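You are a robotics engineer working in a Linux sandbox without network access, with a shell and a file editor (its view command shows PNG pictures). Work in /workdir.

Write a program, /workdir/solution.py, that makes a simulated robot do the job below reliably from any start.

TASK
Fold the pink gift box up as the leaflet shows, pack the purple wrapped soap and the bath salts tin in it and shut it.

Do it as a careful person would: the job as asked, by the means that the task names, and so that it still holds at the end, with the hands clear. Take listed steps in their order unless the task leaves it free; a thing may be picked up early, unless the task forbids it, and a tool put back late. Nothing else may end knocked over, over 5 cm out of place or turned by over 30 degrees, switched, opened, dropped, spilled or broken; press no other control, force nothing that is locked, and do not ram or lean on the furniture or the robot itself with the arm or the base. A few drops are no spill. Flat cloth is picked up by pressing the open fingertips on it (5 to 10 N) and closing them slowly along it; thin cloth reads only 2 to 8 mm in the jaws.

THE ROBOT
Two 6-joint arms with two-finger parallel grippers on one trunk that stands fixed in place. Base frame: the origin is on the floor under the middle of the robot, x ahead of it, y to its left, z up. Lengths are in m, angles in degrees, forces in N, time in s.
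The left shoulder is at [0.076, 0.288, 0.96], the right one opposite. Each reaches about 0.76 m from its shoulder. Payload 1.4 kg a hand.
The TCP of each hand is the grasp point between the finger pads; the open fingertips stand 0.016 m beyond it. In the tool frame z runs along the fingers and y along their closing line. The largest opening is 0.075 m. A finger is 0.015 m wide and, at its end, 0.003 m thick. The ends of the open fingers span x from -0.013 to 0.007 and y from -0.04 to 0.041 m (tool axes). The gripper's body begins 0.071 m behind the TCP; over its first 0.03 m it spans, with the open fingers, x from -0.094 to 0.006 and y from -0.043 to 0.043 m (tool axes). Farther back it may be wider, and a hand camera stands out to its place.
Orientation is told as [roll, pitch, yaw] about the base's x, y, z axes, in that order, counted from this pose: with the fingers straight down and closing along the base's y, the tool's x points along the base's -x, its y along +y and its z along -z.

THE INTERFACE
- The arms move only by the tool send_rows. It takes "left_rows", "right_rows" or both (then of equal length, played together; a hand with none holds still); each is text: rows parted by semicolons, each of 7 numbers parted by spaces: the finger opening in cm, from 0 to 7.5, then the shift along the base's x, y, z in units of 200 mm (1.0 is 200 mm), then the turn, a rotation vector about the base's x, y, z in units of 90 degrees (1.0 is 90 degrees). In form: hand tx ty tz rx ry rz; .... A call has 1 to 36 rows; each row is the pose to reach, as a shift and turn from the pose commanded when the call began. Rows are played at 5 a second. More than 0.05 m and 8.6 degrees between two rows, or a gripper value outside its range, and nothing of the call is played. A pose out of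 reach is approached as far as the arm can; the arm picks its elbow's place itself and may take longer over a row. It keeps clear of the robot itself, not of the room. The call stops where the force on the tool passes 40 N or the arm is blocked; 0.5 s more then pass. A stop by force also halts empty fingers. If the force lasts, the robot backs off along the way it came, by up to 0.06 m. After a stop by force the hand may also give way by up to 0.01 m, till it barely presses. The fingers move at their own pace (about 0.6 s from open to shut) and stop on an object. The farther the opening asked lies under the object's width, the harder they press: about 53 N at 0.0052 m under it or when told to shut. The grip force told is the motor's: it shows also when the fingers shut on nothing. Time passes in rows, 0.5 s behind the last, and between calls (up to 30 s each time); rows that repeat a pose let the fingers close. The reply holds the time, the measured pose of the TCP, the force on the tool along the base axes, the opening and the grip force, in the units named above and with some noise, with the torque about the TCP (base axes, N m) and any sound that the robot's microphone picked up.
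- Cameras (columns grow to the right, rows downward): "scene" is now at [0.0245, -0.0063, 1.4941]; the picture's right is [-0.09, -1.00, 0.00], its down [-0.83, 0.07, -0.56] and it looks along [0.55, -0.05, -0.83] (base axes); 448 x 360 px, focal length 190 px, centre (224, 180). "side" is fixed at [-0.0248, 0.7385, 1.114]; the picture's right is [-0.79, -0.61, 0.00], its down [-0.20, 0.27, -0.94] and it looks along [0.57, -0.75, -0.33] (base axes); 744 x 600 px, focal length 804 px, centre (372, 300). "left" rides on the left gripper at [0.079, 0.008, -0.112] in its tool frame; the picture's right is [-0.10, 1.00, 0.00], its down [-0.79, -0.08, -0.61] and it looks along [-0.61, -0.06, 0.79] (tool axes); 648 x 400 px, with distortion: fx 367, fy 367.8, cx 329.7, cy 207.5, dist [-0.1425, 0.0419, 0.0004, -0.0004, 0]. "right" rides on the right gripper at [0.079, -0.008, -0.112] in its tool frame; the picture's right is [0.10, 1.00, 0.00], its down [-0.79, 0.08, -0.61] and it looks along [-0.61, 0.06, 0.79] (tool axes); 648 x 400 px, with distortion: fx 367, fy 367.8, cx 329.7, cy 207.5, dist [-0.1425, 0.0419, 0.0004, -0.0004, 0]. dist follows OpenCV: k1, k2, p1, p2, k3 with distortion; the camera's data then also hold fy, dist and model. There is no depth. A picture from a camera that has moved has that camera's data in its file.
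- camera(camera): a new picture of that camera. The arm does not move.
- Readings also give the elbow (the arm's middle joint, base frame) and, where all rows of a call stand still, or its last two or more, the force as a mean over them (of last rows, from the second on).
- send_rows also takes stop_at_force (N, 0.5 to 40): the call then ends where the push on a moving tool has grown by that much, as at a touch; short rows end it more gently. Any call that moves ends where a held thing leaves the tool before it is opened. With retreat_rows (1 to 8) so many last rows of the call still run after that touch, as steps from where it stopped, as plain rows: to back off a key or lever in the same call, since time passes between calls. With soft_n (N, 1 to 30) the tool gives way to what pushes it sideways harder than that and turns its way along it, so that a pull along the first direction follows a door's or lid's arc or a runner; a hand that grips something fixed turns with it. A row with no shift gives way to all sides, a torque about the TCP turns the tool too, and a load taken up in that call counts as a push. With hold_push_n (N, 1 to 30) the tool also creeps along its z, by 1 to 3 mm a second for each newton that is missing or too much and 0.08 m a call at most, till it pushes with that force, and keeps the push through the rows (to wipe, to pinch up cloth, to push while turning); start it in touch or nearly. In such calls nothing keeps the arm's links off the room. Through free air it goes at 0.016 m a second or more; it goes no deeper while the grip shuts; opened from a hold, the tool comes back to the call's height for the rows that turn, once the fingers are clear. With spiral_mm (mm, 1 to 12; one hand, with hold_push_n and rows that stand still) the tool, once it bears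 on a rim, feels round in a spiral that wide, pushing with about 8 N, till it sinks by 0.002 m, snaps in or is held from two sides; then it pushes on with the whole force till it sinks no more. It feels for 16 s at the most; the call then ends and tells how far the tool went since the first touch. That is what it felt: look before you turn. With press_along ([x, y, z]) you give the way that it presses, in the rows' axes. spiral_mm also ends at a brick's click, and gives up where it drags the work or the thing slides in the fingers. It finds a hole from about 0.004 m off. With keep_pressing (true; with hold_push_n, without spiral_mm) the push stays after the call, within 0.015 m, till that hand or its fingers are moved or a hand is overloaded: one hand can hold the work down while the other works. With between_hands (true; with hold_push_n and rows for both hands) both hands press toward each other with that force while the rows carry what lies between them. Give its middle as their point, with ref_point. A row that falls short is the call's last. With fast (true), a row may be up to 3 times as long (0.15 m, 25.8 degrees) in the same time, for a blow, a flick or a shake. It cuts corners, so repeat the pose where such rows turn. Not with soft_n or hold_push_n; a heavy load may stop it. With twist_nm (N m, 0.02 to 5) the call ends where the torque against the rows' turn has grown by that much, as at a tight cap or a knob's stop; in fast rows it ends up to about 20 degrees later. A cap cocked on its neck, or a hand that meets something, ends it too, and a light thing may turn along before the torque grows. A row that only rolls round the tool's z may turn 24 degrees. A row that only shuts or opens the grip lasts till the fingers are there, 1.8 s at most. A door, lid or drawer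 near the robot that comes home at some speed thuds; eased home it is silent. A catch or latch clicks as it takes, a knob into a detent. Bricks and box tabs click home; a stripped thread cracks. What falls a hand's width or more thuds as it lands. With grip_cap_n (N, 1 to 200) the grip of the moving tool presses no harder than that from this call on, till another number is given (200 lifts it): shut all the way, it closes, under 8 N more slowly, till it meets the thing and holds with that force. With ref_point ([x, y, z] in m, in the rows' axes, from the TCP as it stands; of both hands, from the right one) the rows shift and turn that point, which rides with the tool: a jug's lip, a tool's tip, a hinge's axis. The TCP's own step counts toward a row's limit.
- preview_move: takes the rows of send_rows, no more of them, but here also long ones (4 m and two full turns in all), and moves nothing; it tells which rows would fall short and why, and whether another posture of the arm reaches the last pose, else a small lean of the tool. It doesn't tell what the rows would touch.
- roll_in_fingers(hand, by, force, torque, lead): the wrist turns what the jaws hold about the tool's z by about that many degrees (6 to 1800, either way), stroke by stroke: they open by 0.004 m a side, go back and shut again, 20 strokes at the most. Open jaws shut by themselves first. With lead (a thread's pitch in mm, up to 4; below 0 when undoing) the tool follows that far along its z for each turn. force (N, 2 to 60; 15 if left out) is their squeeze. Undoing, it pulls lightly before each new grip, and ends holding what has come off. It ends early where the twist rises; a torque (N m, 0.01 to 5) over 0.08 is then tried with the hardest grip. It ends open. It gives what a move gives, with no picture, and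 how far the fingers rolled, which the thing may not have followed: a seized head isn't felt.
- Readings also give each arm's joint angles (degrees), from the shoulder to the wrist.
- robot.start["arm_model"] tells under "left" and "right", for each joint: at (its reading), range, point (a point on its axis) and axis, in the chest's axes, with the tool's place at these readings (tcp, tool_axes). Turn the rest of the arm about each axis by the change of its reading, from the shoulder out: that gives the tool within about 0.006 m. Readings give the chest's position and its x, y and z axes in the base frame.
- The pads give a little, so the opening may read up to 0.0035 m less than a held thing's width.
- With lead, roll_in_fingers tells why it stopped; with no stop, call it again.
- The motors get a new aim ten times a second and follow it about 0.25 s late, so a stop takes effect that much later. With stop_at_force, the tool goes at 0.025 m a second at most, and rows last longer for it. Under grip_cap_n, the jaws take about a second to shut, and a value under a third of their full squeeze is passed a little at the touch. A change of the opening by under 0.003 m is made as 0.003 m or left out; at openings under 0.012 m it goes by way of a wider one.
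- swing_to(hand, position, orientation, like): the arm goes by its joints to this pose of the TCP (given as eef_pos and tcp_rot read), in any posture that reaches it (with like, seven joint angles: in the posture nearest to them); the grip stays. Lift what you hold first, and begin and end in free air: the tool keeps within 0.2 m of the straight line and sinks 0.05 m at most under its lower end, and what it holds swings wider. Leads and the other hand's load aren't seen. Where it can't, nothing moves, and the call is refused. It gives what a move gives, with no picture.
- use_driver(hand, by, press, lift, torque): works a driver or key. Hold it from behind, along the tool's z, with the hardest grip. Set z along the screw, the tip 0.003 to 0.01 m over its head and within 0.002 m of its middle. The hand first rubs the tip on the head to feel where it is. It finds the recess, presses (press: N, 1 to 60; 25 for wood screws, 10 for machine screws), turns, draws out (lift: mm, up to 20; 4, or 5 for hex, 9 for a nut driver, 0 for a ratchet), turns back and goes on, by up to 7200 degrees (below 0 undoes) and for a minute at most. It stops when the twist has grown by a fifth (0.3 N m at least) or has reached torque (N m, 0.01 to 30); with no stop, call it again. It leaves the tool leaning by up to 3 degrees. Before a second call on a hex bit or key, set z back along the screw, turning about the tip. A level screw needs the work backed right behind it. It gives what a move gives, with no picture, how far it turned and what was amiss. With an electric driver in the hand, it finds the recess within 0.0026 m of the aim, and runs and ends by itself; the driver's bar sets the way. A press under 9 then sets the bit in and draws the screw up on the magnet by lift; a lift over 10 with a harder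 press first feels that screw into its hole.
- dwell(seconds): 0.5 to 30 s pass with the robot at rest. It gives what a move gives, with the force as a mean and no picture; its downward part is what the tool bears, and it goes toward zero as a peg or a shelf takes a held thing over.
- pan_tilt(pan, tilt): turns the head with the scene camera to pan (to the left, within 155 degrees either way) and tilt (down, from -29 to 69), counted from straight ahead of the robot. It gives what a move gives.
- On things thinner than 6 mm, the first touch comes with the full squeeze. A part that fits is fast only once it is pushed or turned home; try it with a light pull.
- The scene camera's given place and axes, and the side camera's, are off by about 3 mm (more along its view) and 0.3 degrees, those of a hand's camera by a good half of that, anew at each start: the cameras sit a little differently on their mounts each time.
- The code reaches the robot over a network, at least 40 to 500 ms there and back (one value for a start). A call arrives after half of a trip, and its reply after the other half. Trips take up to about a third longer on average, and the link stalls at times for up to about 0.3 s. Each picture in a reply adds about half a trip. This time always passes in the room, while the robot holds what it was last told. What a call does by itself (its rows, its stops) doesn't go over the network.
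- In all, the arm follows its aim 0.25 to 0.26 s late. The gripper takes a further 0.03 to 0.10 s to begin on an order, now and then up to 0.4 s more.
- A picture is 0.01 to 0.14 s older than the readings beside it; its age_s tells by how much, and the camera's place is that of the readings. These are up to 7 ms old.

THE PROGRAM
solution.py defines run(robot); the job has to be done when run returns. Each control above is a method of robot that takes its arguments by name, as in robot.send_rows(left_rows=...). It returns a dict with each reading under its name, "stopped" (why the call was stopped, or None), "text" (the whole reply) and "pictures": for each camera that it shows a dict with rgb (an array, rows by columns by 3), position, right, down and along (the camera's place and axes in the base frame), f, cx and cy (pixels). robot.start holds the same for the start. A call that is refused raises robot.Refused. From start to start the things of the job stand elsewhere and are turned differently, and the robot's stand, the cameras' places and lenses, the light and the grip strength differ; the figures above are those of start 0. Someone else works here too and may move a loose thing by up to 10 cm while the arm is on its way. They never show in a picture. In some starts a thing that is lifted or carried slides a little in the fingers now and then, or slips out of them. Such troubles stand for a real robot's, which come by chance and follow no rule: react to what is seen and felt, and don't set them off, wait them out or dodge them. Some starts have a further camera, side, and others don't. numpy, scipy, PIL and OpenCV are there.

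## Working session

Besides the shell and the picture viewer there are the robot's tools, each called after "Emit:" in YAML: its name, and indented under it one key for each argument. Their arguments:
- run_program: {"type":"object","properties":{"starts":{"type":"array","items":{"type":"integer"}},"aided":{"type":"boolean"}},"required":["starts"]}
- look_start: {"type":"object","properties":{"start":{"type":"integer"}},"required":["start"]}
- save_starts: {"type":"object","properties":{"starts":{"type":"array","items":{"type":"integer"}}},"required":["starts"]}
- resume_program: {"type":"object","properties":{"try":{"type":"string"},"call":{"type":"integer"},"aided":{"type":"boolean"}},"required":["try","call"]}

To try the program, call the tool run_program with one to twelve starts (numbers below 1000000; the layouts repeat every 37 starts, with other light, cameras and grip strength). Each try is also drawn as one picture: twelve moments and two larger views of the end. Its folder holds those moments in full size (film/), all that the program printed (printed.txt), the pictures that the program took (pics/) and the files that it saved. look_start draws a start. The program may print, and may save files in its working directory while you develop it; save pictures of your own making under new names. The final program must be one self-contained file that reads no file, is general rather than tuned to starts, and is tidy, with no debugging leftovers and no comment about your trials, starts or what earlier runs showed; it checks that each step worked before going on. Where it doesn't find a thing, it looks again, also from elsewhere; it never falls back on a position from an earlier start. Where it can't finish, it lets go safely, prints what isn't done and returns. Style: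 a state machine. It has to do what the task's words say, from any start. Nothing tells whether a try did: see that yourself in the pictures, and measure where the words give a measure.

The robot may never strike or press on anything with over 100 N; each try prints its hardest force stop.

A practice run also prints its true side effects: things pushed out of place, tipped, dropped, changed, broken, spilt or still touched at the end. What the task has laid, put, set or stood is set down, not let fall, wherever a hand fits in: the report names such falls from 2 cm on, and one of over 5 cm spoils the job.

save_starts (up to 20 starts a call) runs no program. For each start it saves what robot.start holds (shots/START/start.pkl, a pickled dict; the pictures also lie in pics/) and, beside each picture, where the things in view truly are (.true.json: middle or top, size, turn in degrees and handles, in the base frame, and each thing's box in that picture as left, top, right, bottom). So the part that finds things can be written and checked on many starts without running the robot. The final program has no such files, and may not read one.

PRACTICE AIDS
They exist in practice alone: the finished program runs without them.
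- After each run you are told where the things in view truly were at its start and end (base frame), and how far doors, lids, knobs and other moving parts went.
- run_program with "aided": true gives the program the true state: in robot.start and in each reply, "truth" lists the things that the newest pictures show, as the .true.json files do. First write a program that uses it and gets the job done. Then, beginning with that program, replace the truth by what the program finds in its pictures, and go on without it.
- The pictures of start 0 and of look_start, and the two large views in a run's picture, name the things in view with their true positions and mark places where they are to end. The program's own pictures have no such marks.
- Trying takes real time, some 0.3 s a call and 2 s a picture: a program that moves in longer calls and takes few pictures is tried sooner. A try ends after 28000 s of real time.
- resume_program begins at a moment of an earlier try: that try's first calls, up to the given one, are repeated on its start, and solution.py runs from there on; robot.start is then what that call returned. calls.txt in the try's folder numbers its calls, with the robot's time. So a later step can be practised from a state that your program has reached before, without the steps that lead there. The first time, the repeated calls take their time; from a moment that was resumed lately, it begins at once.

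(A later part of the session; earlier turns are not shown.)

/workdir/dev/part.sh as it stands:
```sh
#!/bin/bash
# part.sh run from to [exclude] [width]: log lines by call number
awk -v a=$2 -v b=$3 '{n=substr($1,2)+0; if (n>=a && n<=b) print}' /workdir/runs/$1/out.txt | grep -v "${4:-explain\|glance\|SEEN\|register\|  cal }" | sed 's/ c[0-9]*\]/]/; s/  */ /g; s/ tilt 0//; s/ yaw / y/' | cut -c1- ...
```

```bash
cd /workdir; cat src/40_motion.py src/50_planner.py
```

```text
# ---------------------------------------------------------------- moving the arms

HOME = {hand: frame(DOWN, (0.30, y, 0.95)) for hand, y in zip(HANDS, (0.42, -0.42))}

# A point of a move: the tool's pose, the opening (m) and the force (N) to push with. None keeps what was.
Key = collections.namedtuple('Key', 'pose opening push', defaults=(None, None, None))


def camera_pose(picture):
    return frame(square([picture['right'], picture['down'], picture['along']]), picture['position'])


def backed(pose, distance):
    return pose @ shift(-EZ * distance)


def raised(pose, height):
    return shift(EZ * height) @ pose


def tip_gap(A, B):
    return gap(A @ shift(TIP), B @ shift(TIP))


def steps_in(change, step, turn_step):
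    return max(np.linalg.norm(change[:3]) / step, np.degrees(np.linalg.norm(change[3:])) / turn_step)


def between(a, b, t):
    """The key that lies at t on the fingertips' straight way from a to b."""
    d = tip_gap(b.pose, a.pose) * t
    return Key(shift(d[:3]) @ about(apply(a.pose, TIP), d[3:]) @ a.pose, b.opening, a.push + (b.push - a.push) * t)


class Arm:
    """One arm: its calibration, and what it has been told."""

    def __init__(self, rig, hand):
        start = rig.reading
        self.rig, self.hand = rig, hand
        self.nominal = self.chain = Chain(start['arm_model'][hand], np.array(start['chest position']))
        self.calibrated = None
        self.mount = self.lens = inv(self.read()) @ camera_pose(start['pictures'][hand])
        self.sight = View(start['pictures'][hand], self.mount)
        self.hide(self.sight, 0.04, np.eye(4))
        # In the tool frame: the point that pushes, and the corners of what the hand carries.
        self.contact, self.load = TIP, None
        self.stop()

    def stop(self):
        """Takes the place where the arm is for the one that it was sent to."""
        self.commanded, self.goal, self.opening = self.read(), self.joints(), min(self.width(), 0.075)
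        self.push, self.lag, self.adrift = NONE, np.zeros(6), True

    def read(self):
        return frame(from_rpy(self.rig.reading[self.hand + '_tcp_rot']), self.rig.reading[self.hand + '_eef_pos'])

    def width(self):
        return max(self.rig.reading[self.hand + '_grip_width'], 0)

    def grip(self):
        return self.rig.reading[self.hand + '_grip_force']

    def joints(self):
        return self.nominal.solve([self.read()])[0][0]

    def pose(self):
        return self.chain.poses(self.joints())[0]

    def aim(self):
        return self.chain.poses(self.goal)[0]

    def miss(self):
        """From where the point of contact is to where it should be."""
        return apply(self.aim(), self.contact) - apply(self.pose(), self.contact)

    def go(self, *keys, **options):
        self.rig.move({self: keys}, **options)

    def swing(self, pose):
        """Goes to a pose in free air, after which the robot's command is known exactly."""
        joints = self.chain.solve([pose])[0][0]
        target = self.nominal.poses(joints)[0]
        self.rig.call('swing_to', hand=self.hand, position=target[:3, 3].tolist(),
                      orientation=to_rpy(target[:3, :3]).tolist(), like=np.insert(np.degrees(joints), 2, 0).tolist())
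        self.commanded, self.goal, self.lag, self.adrift = target, joints, np.zeros(6), False

    def settle(self, tries=2, within=0.0008):
        """Leans each joint against its friction till the tool is at its aim."""
        for _ in range(tries):
            if np.linalg.norm(self.miss()) < within:
                break
            joints = self.joints()
            error, lead = self.goal - joints, self.nominal.solve([self.commanded])[0][0] - joints
            size = np.where(error * lead > 0, np.clip(np.abs(lead), 0.6 * LAG, 2 * LAG), 0.8 * LAG)
            self.lag = np.where(np.abs(error) > np.radians(0.04), np.sign(error) * size, 0.5 * lead)
            self.go(Key())

    def lead(self, joints, key):
        """By how much the joints must be sent on to push as a key says, or as hard as the robot lets them."""
        (lead,), (far,) = self.chain.yields(joints, key.push, self.contact)
        return lead * min(1, MOST_LEAD / far)

    def commands(self, keys):
        """What to tell the robot so that the tool passes these keys and pushes as they say."""
        path, short = self.chain.solve([key.pose for key in keys])
        beyond = np.abs(np.clip(path, self.chain.low, self.chain.high) - path)
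        if short.max() > 0.015 or beyond.max() > 0.2 or np.abs(np.diff(np.r_[[self.goal], path], axis=0)).max() > 0.7:
            raise Setback(f'the {self.hand} arm cannot follow')
        leads = []
        for joints, key in zip(path, keys):
            change = joints - self.goal
            self.lag = np.where(np.abs(change) > 1e-4, np.clip(self.lag + 3 * change, -LAG, LAG), self.lag)
            self.goal, self.opening, self.push = joints, key.opening, key.push
            leads.append(self.lag + (self.lead(joints, key) if key.push.any() else 0))
        poses = self.nominal.poses(np.clip(path + leads, self.chain.low + 0.03, self.chain.high - 0.03))
        return [Key(pose, key.opening, NONE) for pose, key in zip(poses, keys)]

    def hide(self, view, opening, tool):
        for part in hand_parts(round(opening, 3))[:3]:
            view.hide(apply(tool, part))

    def hide_whole(self, view):
        joints = self.joints()
        for part in hand_parts(round(self.width(), 3)):
            view.hide(apply(self.pose(), part), 8)
        places = [apply(T[0], p) for T, p in zip(self.chain.links(joints), self.chain.point)]
        ball = np.r_[np.eye(3), -np.eye(3)] * 0.05
        for a, b in zip(places[1:], places[2:]):
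            view.hide(np.r_[a + ball, b + ball], 2)

    def picture(self):
        picture = self.rig.call('camera', camera=self.hand)['pictures'][self.hand]
        joints = self.nominal.solve([camera_pose(picture) @ inv(self.mount)])[0][0]
        tool = self.chain.poses(joints)[0]
        view = View(picture, tool @ self.lens)
        view.joints = joints
        self.hide(view, self.width(), tool)
        self.rig.arms[OTHER[self.hand]].hide_whole(view)
        return view


class Rig:
    """The robot, with its newest readings and what it has heard."""

    def __init__(self, robot):
        self.robot, self.reading, self.heard = robot, robot.start, ''
        self.arms = {hand: Arm(self, hand) for hand in HANDS}

    def call(self, name, **arguments):
        try:
            reply = getattr(self.robot, name)(**arguments)
        except self.robot.Refused as refusal:
            raise Setback(f'{name} was refused: {refusal}') from None
        if 'left_eef_pos' in reply:
            self.reading = reply
        self.heard += ' '.join(re.findall('heard:.*', reply['text']))
        return reply

    def wait(self, seconds):
        self.call('dwell', seconds=seconds)

    def picture(self):
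        picture = self.call('camera', camera='scene')['pictures']['scene']
        view = View(picture, camera_pose(picture))
        for arm in self.arms.values():
            arm.hide_whole(view)
        return view

    def move(self, keys, step=0.03, turn_step=6.0, hold=0, carrying=False, **options):
        """Takes one or both arms through their keys, in rows of at most step (m) and turn_step (degrees)."""
        now = {arm: Key(arm.aim(), arm.opening, arm.push) for arm in keys}
        paths = {arm: [] for arm in keys}
        for stage in zip(*keys.values()):
            stage = [key if isinstance(key, Key) else Key(key) for key in stage]
            then = {arm: Key(*(old if new is None else new for old, new in zip(now[arm], key)))
                    for arm, key in zip(keys, stage)}
            count = int(max(max(steps_in(tip_gap(then[arm].pose, now[arm].pose), step, turn_step),
                                np.linalg.norm(then[arm].push - now[arm].push) / 3) for arm in keys)) + 1
            for arm in keys:
                paths[arm] += [between(now[arm], then[arm], (i + 1) / count) for i in range(count)]
            now = then
        try:
            self.play({arm: arm.commands(path + path[-1:] * hold) for arm, path in paths.items()}, carrying, options)
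        except Setback:
            for arm in keys:
                arm.stop()
            raise

    def play(self, commands, carrying, options):
        queue = collections.deque(zip(*commands.values()))
        while queue:
            rows, last = [], [Key(arm.commanded, None, NONE) for arm in commands]
            while queue and len(rows) < 36:
                if max(steps_in(gap(b.pose, a.pose), 0.049, 8.5) for a, b in zip(last, queue[0])) > 1:
                    queue.appendleft([between(a, b, 0.5) for a, b in zip(last, queue[0])])
                else:
                    last = queue.popleft()
                    rows.append(last)
            text = {}
            for arm, column in zip(commands, zip(*rows)):
                numbers = [(np.clip(key.opening * 100, 0, 7.5), *gap(key.pose, arm.commanded) / np.repeat([0.2, np.pi / 2], 3))
                           for key in column]
                text[arm.hand + '_rows'] = '; '.join(' '.join(f'{x:.5f}' for x in row) for row in numbers)
            reply = self.call('send_rows', **text, **options)
            stopped = reply['stopped']
            for arm, key in zip(commands, last):
                arm.commanded = arm.read() if stopped else key.pose
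                arm.adrift |= bool(stopped) or 'out of reach' in reply['text']
            if stopped and (carrying or 'left the tool' not in stopped):
                raise Setback(stopped.split(';')[0])
            if stopped:
                queue.extendleft(rows[max(int(re.search(r'row (\d+)', stopped)[1]) - 1, 0):][::-1])
# ---------------------------------------------------------------- planning
# "Room" is a clearance on a common scale: 1 where it is ample, 0 where none is left.

def shortfall(room):
    """What it costs to have only this much room."""
    return np.where(room > 0, np.maximum(1 - room, 0) ** 2 + 0.03 * np.maximum(2.5 - room, 0), np.inf)


def card_room(box, poses, opening, touch=(), skip=()):
    """Per pose, the room between the hand and the card. The fingertips may meet the panels in touch."""
    def need(z, touched):
        return np.where(touched, np.interp(z, (-0.06, -0.015, 0), (0.005, -0.002, -0.008)), np.interp(z, (-0.06, 0), (0.007, 0.002)))

    keep, touched = (np.isin(RIM.panel, [PANELS.index(name) for name in names]) for names in (set(PANELS) - set(skip), touch))
    local = (box.rim[keep] - poses[:, None, :3, 3]) @ poses[:, :3, :3]
    spare = (hand_distance(local, opening) - HALF_CARD * MM - need(local[..., 2], touched[keep])).min(1)
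    hand = np.vstack(hand_parts(round(opening, 3)))
    points = apply(poses, hand)
    for name in {'base', 'back wall', 'lid', 'front wall', *SIDES} - set(skip):
        spare = np.minimum(spare, (box.block(name).distance(points) - need(hand[:, 2], name in touch)).min(1))
    return spare / 0.006


class Ways:
    """The ways in which a hand might do its part, cheapest first.

    trace gives an option's tool poses, one for each of boxes. It also sets the option's cost, and may set its support
    (one or two points that must have the table under them), its void (two that must not) and the hand that it is for.
    press is a force (N) that the hand should be able to exert.
    """

    def __init__(self, options, trace, boxes, opening, touch=(), skip=(), ignore=(), press=NONE):
        poses, room = np.array([trace(option) for option in options]), np.full(len(options), 9.0)
        for k, box in enumerate(boxes):
            left = room > 0
            if box and left.any():
                room[left] = np.minimum(room[left], card_room(box, poses[left, k], opening, touch, skip))
        cost = shortfall(room) + np.array([option.cost for option in options])
        order = np.argsort(cost)[:np.isfinite(cost).sum()]
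        self.options, self.poses, self.cost = [options[i] for i in order], poses[order], cost[order]
        self.opening, self.ignore, self.press = opening, ignore, press
        self.hands = np.array([getattr(option, 'hand', '') for option in self.options])
        self.support, self.void = (np.reshape([np.broadcast_to(getattr(option, name, anywhere), (2, 3)) for option in self.options], (-1, 2, 3))
                                   for name, anywhere in (('support', 2 * EX), ('void', -2 * EX)))


class Shape:
    """An arm in one posture, as an obstacle to the other."""

    def __init__(self, arm, joints, opening):
        (points,), radii = arm.chain.body(joints, round(opening, 3))
        self.hand, self.centres, self.radii = cKDTree(points[radii == 0]), points[radii > 0], radii[radii > 0]

    def room(self, arm, joints, opening):
        points, radii = arm.chain.body(joints, round(opening, 3))
        to_arm = (np.linalg.norm(points[:, :, None] - self.centres, axis=-1) - self.radii).min(-1)
        return ((np.minimum(self.hand.query(points, distance_upper_bound=0.15)[0], to_arm) - radii).min(1) - 0.014) / 0.02


class Planner:
    """Knows the furniture. Picks the ways to work, the places for the box and the paths through free air."""
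    CORE = patch((-0.04, 0.04), (-0.03, 0.085))

    def __init__(self, rig, table, leaflet, tray):
        self.arms, self.random = rig.arms, np.random.default_rng(0)
        self.edge, self.table = table, Block(table, (0, -2, -0.06), (2, 2, 0))
        slope = leaflet @ frame(turn(EY * np.arctan2(LEAFLET.back, LEAFLET.height)))
        self.things = {'leaflet': Block(slope, (0, -LEAFLET.width / 2, -0.1),
                                        (0.2, LEAFLET.width / 2, np.hypot(LEAFLET.back, LEAFLET.height))),
                       'tray': Block(tray, (*-TRAY / 2, 0), (*TRAY / 2, 0.026))}

    def inland(self, points):
        return apply(inv(self.edge), points)[..., 0]

    def clearance(self, arm, joints, opening, touching=True, ignore=()):
        """Per posture, the room between an arm and the robot and the furniture. Touching fingers may meet the table."""
        points, radii = arm.chain.body(joints, round(opening, 3))
        fingers = np.r_[np.vstack(hand_parts(round(opening, 3)))[:, 2] > -0.045, np.zeros((radii > 0).sum(), bool)]
        from_column = np.linalg.norm(points[:, :-6, :2] - arm.chain.point[0, :2], axis=-1) - radii[:-6]
        rooms = [(from_column - 0.1) / 0.03, (self.table.distance(points) - radii - 0.003 + fingers * touching) / 0.012]
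        rooms += [(block.distance(points) - radii - 0.005) / 0.02
                  for block in (TRUNK, SHELF, *(self.things[name] for name in self.things if name not in ignore))]
        return np.min([room.min(1) for room in rooms], 0)

    def picks(self, ways, arm, moved):
        """The best of the ways for one arm, were the box moved by this much."""
        footing = np.minimum(self.inland(apply(moved, ways.support)) - 0.008, -0.004 - self.inland(apply(moved, ways.void))).min(1) / 0.008
        left = np.flatnonzero((footing > 0) & (ways.hands != OTHER[arm.hand]))
        if not len(left):
            return []
        poses = moved @ ways.poses[left]
        joints, ease = (v.reshape(*poses.shape[:2], -1) for v in arm.chain.ease(poses.reshape(-1, 4, 4)))
        room = np.where(np.abs(np.diff(joints, axis=1)).max((1, 2), initial=0) < 1.8, ease.min((1, 2)), -1)
        cost = ways.cost[left] + shortfall(footing[left] + 0.2)
        order = np.argsort(cost + shortfall(room))[:min((room > 0).sum(), 24)]
        if not len(order):
            return []
        clear = self.clearance(arm, joints[order].reshape(-1, 6), ways.opening, True, ways.ignore).reshape(len(order), -1)
        cost = cost[order] + shortfall(np.minimum(room[order], clear.min(1)))
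        if ways.press.any():
            far = arm.chain.yields(joints[order].reshape(-1, 6), moved[:3, :3] @ ways.press, TIP)[1].reshape(len(order), -1)
            cost += 0.6 * np.maximum(far[:, 1:].mean(1) / MOST_LEAD - 0.7, 0)
        return [SimpleNamespace(**{**vars(ways.options[left[i]]), 'cost': c}, arm=arm, poses=poses[i], joints=joints[i])
                for c, i in sorted(zip(cost, order)) if np.isfinite(c)]

    def best(self, roles, moved=np.eye(4), bound=np.inf):
        """Cost and picks for a worker alone, or for a worker and a holder that keep clear of each other."""
        best = bound, None
        for hand, arm in self.arms.items():
            workers = self.picks(roles[0], arm, moved)
            if not workers or workers[0].cost >= best[0]:
                continue
            if len(roles) == 1:
                best = workers[0].cost, workers[:1]
                continue
            for holder in self.picks(roles[1], self.arms[OTHER[hand]], moved):
                rivals = [worker for worker in workers[:10] if worker.cost + holder.cost < best[0]]
                if rivals:
                    room = Shape(holder.arm, holder.joints[-1], roles[1].opening).room(
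                        arm, np.concatenate([worker.joints for worker in rivals]), roles[0].opening)
                    cost = shortfall(room.reshape(len(rivals), -1).min(1)) + [holder.cost + worker.cost for worker in rivals]
                    if cost.min() < best[0]:
                        best = cost.min(), [rivals[cost.argmin()], holder]
        return best if best[1] else (np.inf, None)

    def stations(self, box):
        """A grid of moves of the box, the cell that leaves it be, and how much room it has in each cell."""
        x, y, yaw = *box.place[:2, 3], heading(box.place)
        dx, dy = np.arange(-15, 16) * 0.02, np.arange(-14, 15) * 0.04
        dx = dx[(dx == 0) | (np.abs(self.inland(box.place[:3, 3]) + dx - 0.15) < 0.14)]
        dy = dy[(dy == 0) | (np.abs(y + dy - 0.08) < 0.28)]
        moves = np.array([[[lying(x + a, y + b, yaw + c) @ inv(box.place) for c in range(0, 360, 15)] for b in dy] for a in dx])
        here, flat = (np.abs(dx).argmin(), np.abs(dy).argmin(), 0), moves.reshape(-1, 4, 4)
        points = apply(flat, box.rim[::2])
        room = np.min([block.distance(points).min(1) for block in (TRUNK, SHELF, *self.things.values())], 0) / 0.02 - 0.3
        room = np.minimum(room, self.inland(apply(flat @ box.place, self.CORE)).min(1) / 0.01).reshape(moves.shape[:3])
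        return moves, here, np.where(room >= min(room[here], 0), np.maximum(room, 0.05), -1)

    def carries(self, grips, moves, here, fit):
        """Per cell, the cost of getting the box there; and a function that gives the first leg of that way."""
        cells, links, turning = np.arange(fit.size).reshape(fit.shape), [], any(o.side for o in grips.options)
        free, holds = np.flatnonzero(fit > 0), list(itertools.product(self.arms.values(), range(len(grips.options))))
        steps = [d for d in itertools.product((-1, 0, 1), repeat=3) if d > (0, 0, 0) and (turning or not d[2])]
        nearby = [np.roll(np.pad(cells, [(1, 1), (1, 1), (0, 0)], constant_values=-1), d, (0, 1, 2))[1:-1, 1:-1].ravel() for d in steps]
        for n, (arm, i) in enumerate(holds, 1):
            joints, room, moved = np.zeros((fit.size + 1, 6)), np.full(fit.size + 1, -1.0), moves.reshape(-1, 4, 4)[free]
            joints[free], room[free] = arm.chain.ease(moved @ grips.poses[i, -1])
            room[free] = np.where(self.inland(apply(moved, grips.support[i])).min(1) > 0.01, room[free], -1)
            near = np.flatnonzero(room > 0.3)
            if len(near):
                room[near] = np.minimum(room[near], self.clearance(arm, joints[near], grips.opening))
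            near = np.flatnonzero(room > 0.3)
            links.append((near, near + n * fit.size, 0.06 + (grips.cost[i] + shortfall(room[near])) / 6))
            for d, others in zip(steps, nearby):
                a = near[(room[others[near]] > 0.3) & (np.abs(joints[near] - joints[others[near]]).max(1) < 0.6)]
                tight = shortfall(np.minimum(fit.flat[a], fit.flat[others[a]]))
                links.append((a + n * fit.size, others[a] + n * fit.size, 0.006 * np.linalg.norm(d) + 0.1 * tight))
        size = fit.size * (len(holds) + 1)
        starts, ends, lengths = map(np.concatenate, zip(*links or [(free[:0],) * 3]))
        cost, before = dijkstra(coo_matrix((lengths, (starts, ends)), (size, size)), False, cells[here], True)

        def first_leg(cell):
            nodes = [cell]
            while before[nodes[0]] >= 0:
                nodes.insert(0, before[nodes[0]])
            leg = list(itertools.takewhile(lambda node: node >= fit.size, nodes[1:]))
            arm, i = holds[leg[0] // fit.size - 1]
            return SimpleNamespace(**vars(grips.options[i]), arm=arm, moves=[moves.reshape(-1, 4, 4)[node % fit.size] for node in leg])

        return cost[:fit.size], first_leg

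    def station(self, box, plans, grips, bound):
        """The first leg toward a place where the plans, with the way there, cost less than bound; or None."""
        moves, here, fit = self.stations(box)
        way_there, first_leg = self.carries(grips, moves, here, fit)
        way_there = np.where(way_there > 0, way_there + 0.3 * shortfall(fit.ravel()), np.inf)
        floor, best = [sum(ways.cost.min(initial=9) for ways in roles) + 0.05 for roles in plans], None
        for cell in np.argsort(way_there):
            total = way_there[cell] + sum(floor)
            if total + 0.15 >= bound:
                break
            for roles, least in zip(plans, floor):
                if total < bound:
                    total += self.best(roles, moves.reshape(-1, 4, 4)[cell], bound - total + least)[0] - least
            if total < bound:
                bound, best = total, cell
        return None if best is None else first_leg(best)

    def free_room(self, arm, joints, opening, box):
        """Per posture, the room of an arm that should touch nothing."""
        poses, other = arm.chain.poses(joints), self.arms[OTHER[arm.hand]]
        solved, room = arm.chain.ease(poses)
        room = np.where(np.abs(solved - joints).max(1) < 0.01, room + 0.5, -1)
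        if arm.load is not None:
            load = apply(poses, (arm.load[:, None] + arm.load).reshape(-1, 3) / 2)
            room = np.minimum(room, np.min([box.block(name).distance(load).min(1) for name in PANELS], 0) / 0.008)
        return np.min([room, self.clearance(arm, joints, opening, False), card_room(box, poses, opening) / 2.5,
                       Shape(other, other.goal, other.opening).room(arm, joints, opening)], 0)

    def path(self, arm, pose, opening, box):
        """Postures along a way through free air to a pose."""
        start, (end, home) = arm.goal, arm.chain.solve([pose, HOME[arm.hand]])[0]

        def routes():
            yield ()
            for a, b in ((0.035, 0), (0.04, 0.04), (0.08, 0.08), (0.02, 0.1), (0.1, 0.02), (0.14, 0.14)):
                yield arm.chain.solve([raised(arm.aim(), a), raised(pose, b)])[0]
            for _ in range(120):
                via = start + np.sort(self.random.random(2))[:, None] * (end - start)
                via[:, :5] += (home - via)[:, :5] * self.random.uniform(0, 0.8)
                yield via + self.random.normal((0, -0.15, -0.1, 0, 0, 0), 0.15, (2, 6))

        need, best = min(1, self.free_room(arm, np.array([start, end]), opening, box).min() - 0.05), (-np.inf, None)
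        for via in routes():
            path = np.concatenate([np.linspace(a, b, int(np.abs(b - a) @ [10, 10, 10, 5, 5, 4]) + 3)[1:]
                                   for a, b in zip([start, *via], [*via, end])])
            best = max(best, (self.free_room(arm, path, opening, box).min(), path), key=lambda pair: pair[0])
            if best[0] >= need:
                break
        if best[0] < min(need - 0.4, 0):
            raise Setback(f'no clear way for the {arm.hand} arm')
        return best[1]
```

```bash
cd /workdir; dev/part.sh 087_start0 260 400 "explain\|register\|  cal " 150 | head -90
```

```text
[260 t0] == WORK roll the front wall in right flip=1 tilt=0 y=0 cost=0.03 | left side=left side flip=1 tilt=-40.00 y=-20.00 cost=0.24
[262 t762] glance n 74/88 share 0.84 score 2556 missed [] view [ 1.1 1.2 0.5 0.2 -0.2 0.3] box -1,-1
[263 t764] take:461 l miss 2,-1,2 w28 F 1,1,1 421,96,722 y=-13.0 t=0 rs=75 rfe=60 rbe=88 ls=79 lfe=59 lbe=88
[264 t765] sett:792 l miss 1,-1,0 w28 F 0,-1,-2 
[265 t767] take:463 l miss 0,0,0 w2 F 1,0,0 ls=78
[266 t768] do:731 l miss 1,-1,0 w2 p 0,0,-2 F 2,0,2 421,97,722 ls=73
[268 t774] glance n 82/91 share 0.90 score 2525 missed [] view [ 1.9 -1.4 0.7 0. -0.5 -0.5] box -1,1
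[269 t776] do:745 l miss 1,-2,1 w2 p 0,0,-2 F -4,-2,2 421,98,733 t=9 bw=9
[270 t778] do:746 r miss -1,8,4 w0 F -2,-4,1 422,100,733 fw=-2 ls=74
[271 t780] do:747 l miss 2,-4,2 w2 p 0,0,-10 F 2,3,8 422,102,728 y=-12.0 t=5 fw=7 wt=4 iw=4 bw=2 ls=78
[272 t784] do:748 r miss -1,-5,0 w0 p 0,2,1 F -5,-5,-1 422,102,724 t=2 fw=73 wt=8 iw=8 rs=66 rfe=82 ls=75 lfe=84 bw=0
[273 t786] do:749 l miss 2,-4,2 w2 p 0,0,-10 F -2,2,10 iw=7 ls=91 lfe=89
[274 t789] do:750 r miss -3,0,-4 w55 p 0,0,-5 F -2,-3,4 422,102,721 t=0 fw=90 wt=62 iw=15 rs=80 rfe=112 ls=90 lfe=90
[275 t790] do:754 r miss -3,-2,1 w55 p 0,0,-5 F 1,0,5 wt=81 iw=16 rs=89 rfe=104
[276 t791] do:754 r miss -3,-1,5 w51 p 0,0,-5 F 2,2,4 fw=89 wt=97 iw=19 rs=90 rfe=90
[277 t792] do:754 r miss -3,-2,5 w43 p 0,0,-5 F 1,1,4 iw=30
[278 t794] do:754 r miss -3,1,5 w32 p 0,0,-5 F 3,2,6 fw=90 iw=49
[279 t796] do:759 r miss -1,5,-1 w9 p 0,0,-4 F -3,-3,5 wt=74 iw=106 rs=88 ls=89
[280 t798] do:760 r miss -2,5,-2 w9 F 0,0,1 ls=90
[281 t799] let_:467 r miss -2,5,-2 w30 F -1,-1,0 wt=76 iw=103
[282 t801] let_:468 r miss -2,4,2 w30 F -2,-1,-2 
[283 t802] let_:467 l miss 6,-4,7 w22 F -1,1,-1 422,102,722
[284 t804] let_:468 l miss 0,0,-1 w22 F -1,-1,-3 
[290 t823] SEEN 417,100,721 y-11.9 fw=89 wt=81 iw=108 rs=89 rfe=94 rbe=87 ls=91 lfe=87 lbe=88
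[290 t823] TRUE 422,102,722 y-12.0 fw=90 wt=76 iw=103 rs=88 rfe=90 rbe=88 ls=90 lfe=90 lbe=88
[290 t823] == WORK click the front wall home left flip=1 tilt=0 y=0 cost=0.03
[293 t842] glance n 53/56 share 0.95 score 3351 missed [] view [-1.1 -1. 1. 0. 0. -0.1] box 1,1
[294 t844] do:786 l miss 0,-1,0 w36 F 0,1,2 
[295 t849] do:789 l miss 2,-2,4 w9 F -4,2,0 423,103,722 wt=77 rs=89
[296 t851] do:790 l miss 2,-2,6 w9 p 0,0,-10 F 1,-1,10 
[297 t853] do:791 l miss 1,-2,4 w24 F 0,0,0 423,102,722 iw=102
[298 t856] do:789 l miss 1,-2,4 w9 F 1,0,1 423,103,722 wt=78
[299 t858] do:790 l miss 1,-1,6 w9 p 0,0,-10 F 2,-2,11 
[300 t860] do:791 l miss 2,-2,4 w24 F -1,2,1 423,102,722 iw=101 ls=89
[301 t863] do:792 l miss -2,-1,-1 w0 F 2,-2,-1 
[302 t864] do:793 l miss -2,0,-2 w0 F -1,0,1 
[303 t865] sett:792 l miss -1,0,1 w0 F 5,-3,0 
[304 t866] sett:792 l miss 2,0,0 w0 F -2,1,0 
[305 t867] do:795 l miss -1,2,0 w0 F 2,-1,2 
[306 t869] ['heard: click, click']
[306 t869] do:797 l miss 0,2,3 w0 p 0,0,-10 F -2,1,11 wt=81 iw=98
[307 t870] do:797 l miss 0,1,4 w0 p 0,0,-18 F 2,-1,20 
[308 t872] do:797 l miss 0,1,6 w0 p 0,0,-26 F 1,0,25 
[309 t875] do:798 l miss 1,-1,1 w0 F -1,1,-2 
[315 t886] SEEN 422,104,721 y-11.3 fw=90 wt=79 iw=76 rs=90 rfe=94 rbe=88 ls=89 lfe=87 lbe=88
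[315 t886] TRUE 423,102,722 y-12.0 fw=90 wt=81 iw=98 rs=89 rfe=90 rbe=88 ls=89 lfe=90 lbe=88
[315 t886] == WORK click the front wall home left flip=1 tilt=0 y=0 cost=0.03
[317 t891] glance n 56/57 share 0.98 score 3333 missed [] view [ 0.2 1. 0.6 0.3 -0.1 0.2] box 0,-1
[318 t894] do:786 l miss 0,2,0 w36 F 1,1,1 
[319 t894] sett:792 l miss 0,-1,2 w36 F 3,-2,0 
[320 t895] sett:792 l miss 1,0,-1 w36 F 0,1,-1 
[321 t900] do:789 l miss 0,1,-3 w9 F -1,1,0 423,101,722 wt=82 iw=99
[322 t902] do:790 l miss 0,1,-1 w9 p 0,0,-10 F 0,0,8 423,100,722
[323 t904] do:791 l miss 0,2,-3 w24 F 0,0,0 wt=81 iw=98
[324 t907] do:789 l miss 0,2,-3 w9 F 0,0,0 wt=82 iw=99
[325 t909] do:790 l miss -1,2,-1 w9 p 0,0,-10 F 0,0,7 
[326 t911] do:791 l miss 0,2,-3 w24 F 0,0,-1 wt=81 iw=98
[327 t914] do:792 l miss 0,0,0 w0 F 2,-2,-1 
[328 t915] do:793 l miss -1,1,-1 w0 F 0,0,2 
[329 t916] sett:792 l miss 1,-1,1 w0 F -3,2,0 
[330 t917] sett:792 l miss -1,1,0 w0 F -3,2,0 
[331 t918] do:795 l miss 0,1,1 w0 F 2,-1,2 
[332 t920] do:797 l miss 0,0,3 w0 p 0,0,-10 F 1,0,12 
[333 t922] do:797 l miss 0,0,4 w0 p 0,0,-18 F -1,0,18 wt=82 iw=97
[334 t923] do:797 l miss 0,0,7 w0 p 0,0,-26 F 0,-1,24 wt=89 iw=90
[335 t926] do:798 l miss 1,-1,1 w0 F 0,0,-2 fw=89
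[343 t950] SEEN 419,102,721 y-12.0 fw=89 wt=63 iw=85 rs=89 rfe=94 rbe=88 ls=91 lfe=87 lbe=89
[343 t950] TRUE 423,100,722 y-12.0 fw=89 wt=89 iw=90 rs=89 rfe=90 rbe=88 ls=89 lfe=90 lbe=88
[343 t950] == WORK roll the front wall in right flip=1 tilt=-15 y=-30 cost=0.34 | left side=right side flip=1 tilt=0.00 y=20.00 cost=0.00
[346 t971] glance n 61/78 share 0.78 score 3600 missed [] view [-0.9 0.1 -1. 0. 0.1 -0.1] box 0,0
[347 t973] take:461 l miss -1,2,-1 w28 F 0,0,1 
[348 t974] sett:792 l miss 0,-1,2 w28 F 1,-1,-1 
[349 t975] take:463 l miss 0,-1,2 w2 F 3,-1,0 
[349 t975] do:731 l miss 0,0,0 w2 F 3,-1,0 
[349 t975] PRINT Setback: the left arm cannot follow
[350 t977] rele:195 l miss 0,0,0 w17 F 2,-1,0 423,101,722
[351 t979] rele:197 l miss 0,-3,-1 w17 F 2,-1,-1 
[352 t979] SEEN 421,102,721 y-11.6 fw=89 wt=63 iw=85 rs=95 rfe=94 rbe=88 ls=89 lfe=87 lbe=87
[352 t979] TRUE 423,101,722 y-12.0 fw=89 wt=89 iw=90 rs=89 rfe=90 rbe=88 ls=89 lfe=90 lbe=88
[352 t979] == WORK roll the front wall in right flip=1 tilt=-15 y=-30 cost=0.33 | left side=right side flip=1 tilt=0.00 y=20.00 cost=0.01
[355 t983] glance n 59/74 share 0.80 score 3897 missed [] view [-1.1 1.3 -1.4 0.2 0.1 -0. ] box 1,-1
[356 t985] take:461 l miss -1,-1,0 w28 F -4,1,1 
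[357 t987] take:463 l miss -1,-1,1 w2 F -3,2,2 426,99,722 rs=92
[357 t987] do:731 l miss 0,0,0 w2 F -3,2,2 
[357 t987] PRINT Setback: the left arm cannot follow
[358 t988] rele:195 l miss -1,0,0 w17 F -2,1,1 
[359 t990] rele:197 l miss -1,-1,6 w17 F 1,0,-1 
[360 t990] SEEN 424,100,721 y-11.3 fw=89 wt=63 iw=85 rs=97 rfe=94 rbe=88 ls=89 lfe=87 lbe=87
[360 t990] TRUE 426,99,722 y-12.0 fw=89 wt=89 iw=90 rs=92 rfe=90 rbe=88 ls=89 lfe=90 lbe=88
[360 t990] == WORK roll the front wall in right flip=1 tilt=-15 y=-30 cost=0.33 | left side=right side flip=1 tilt=0.00 y=20.00 cost=0.01
```

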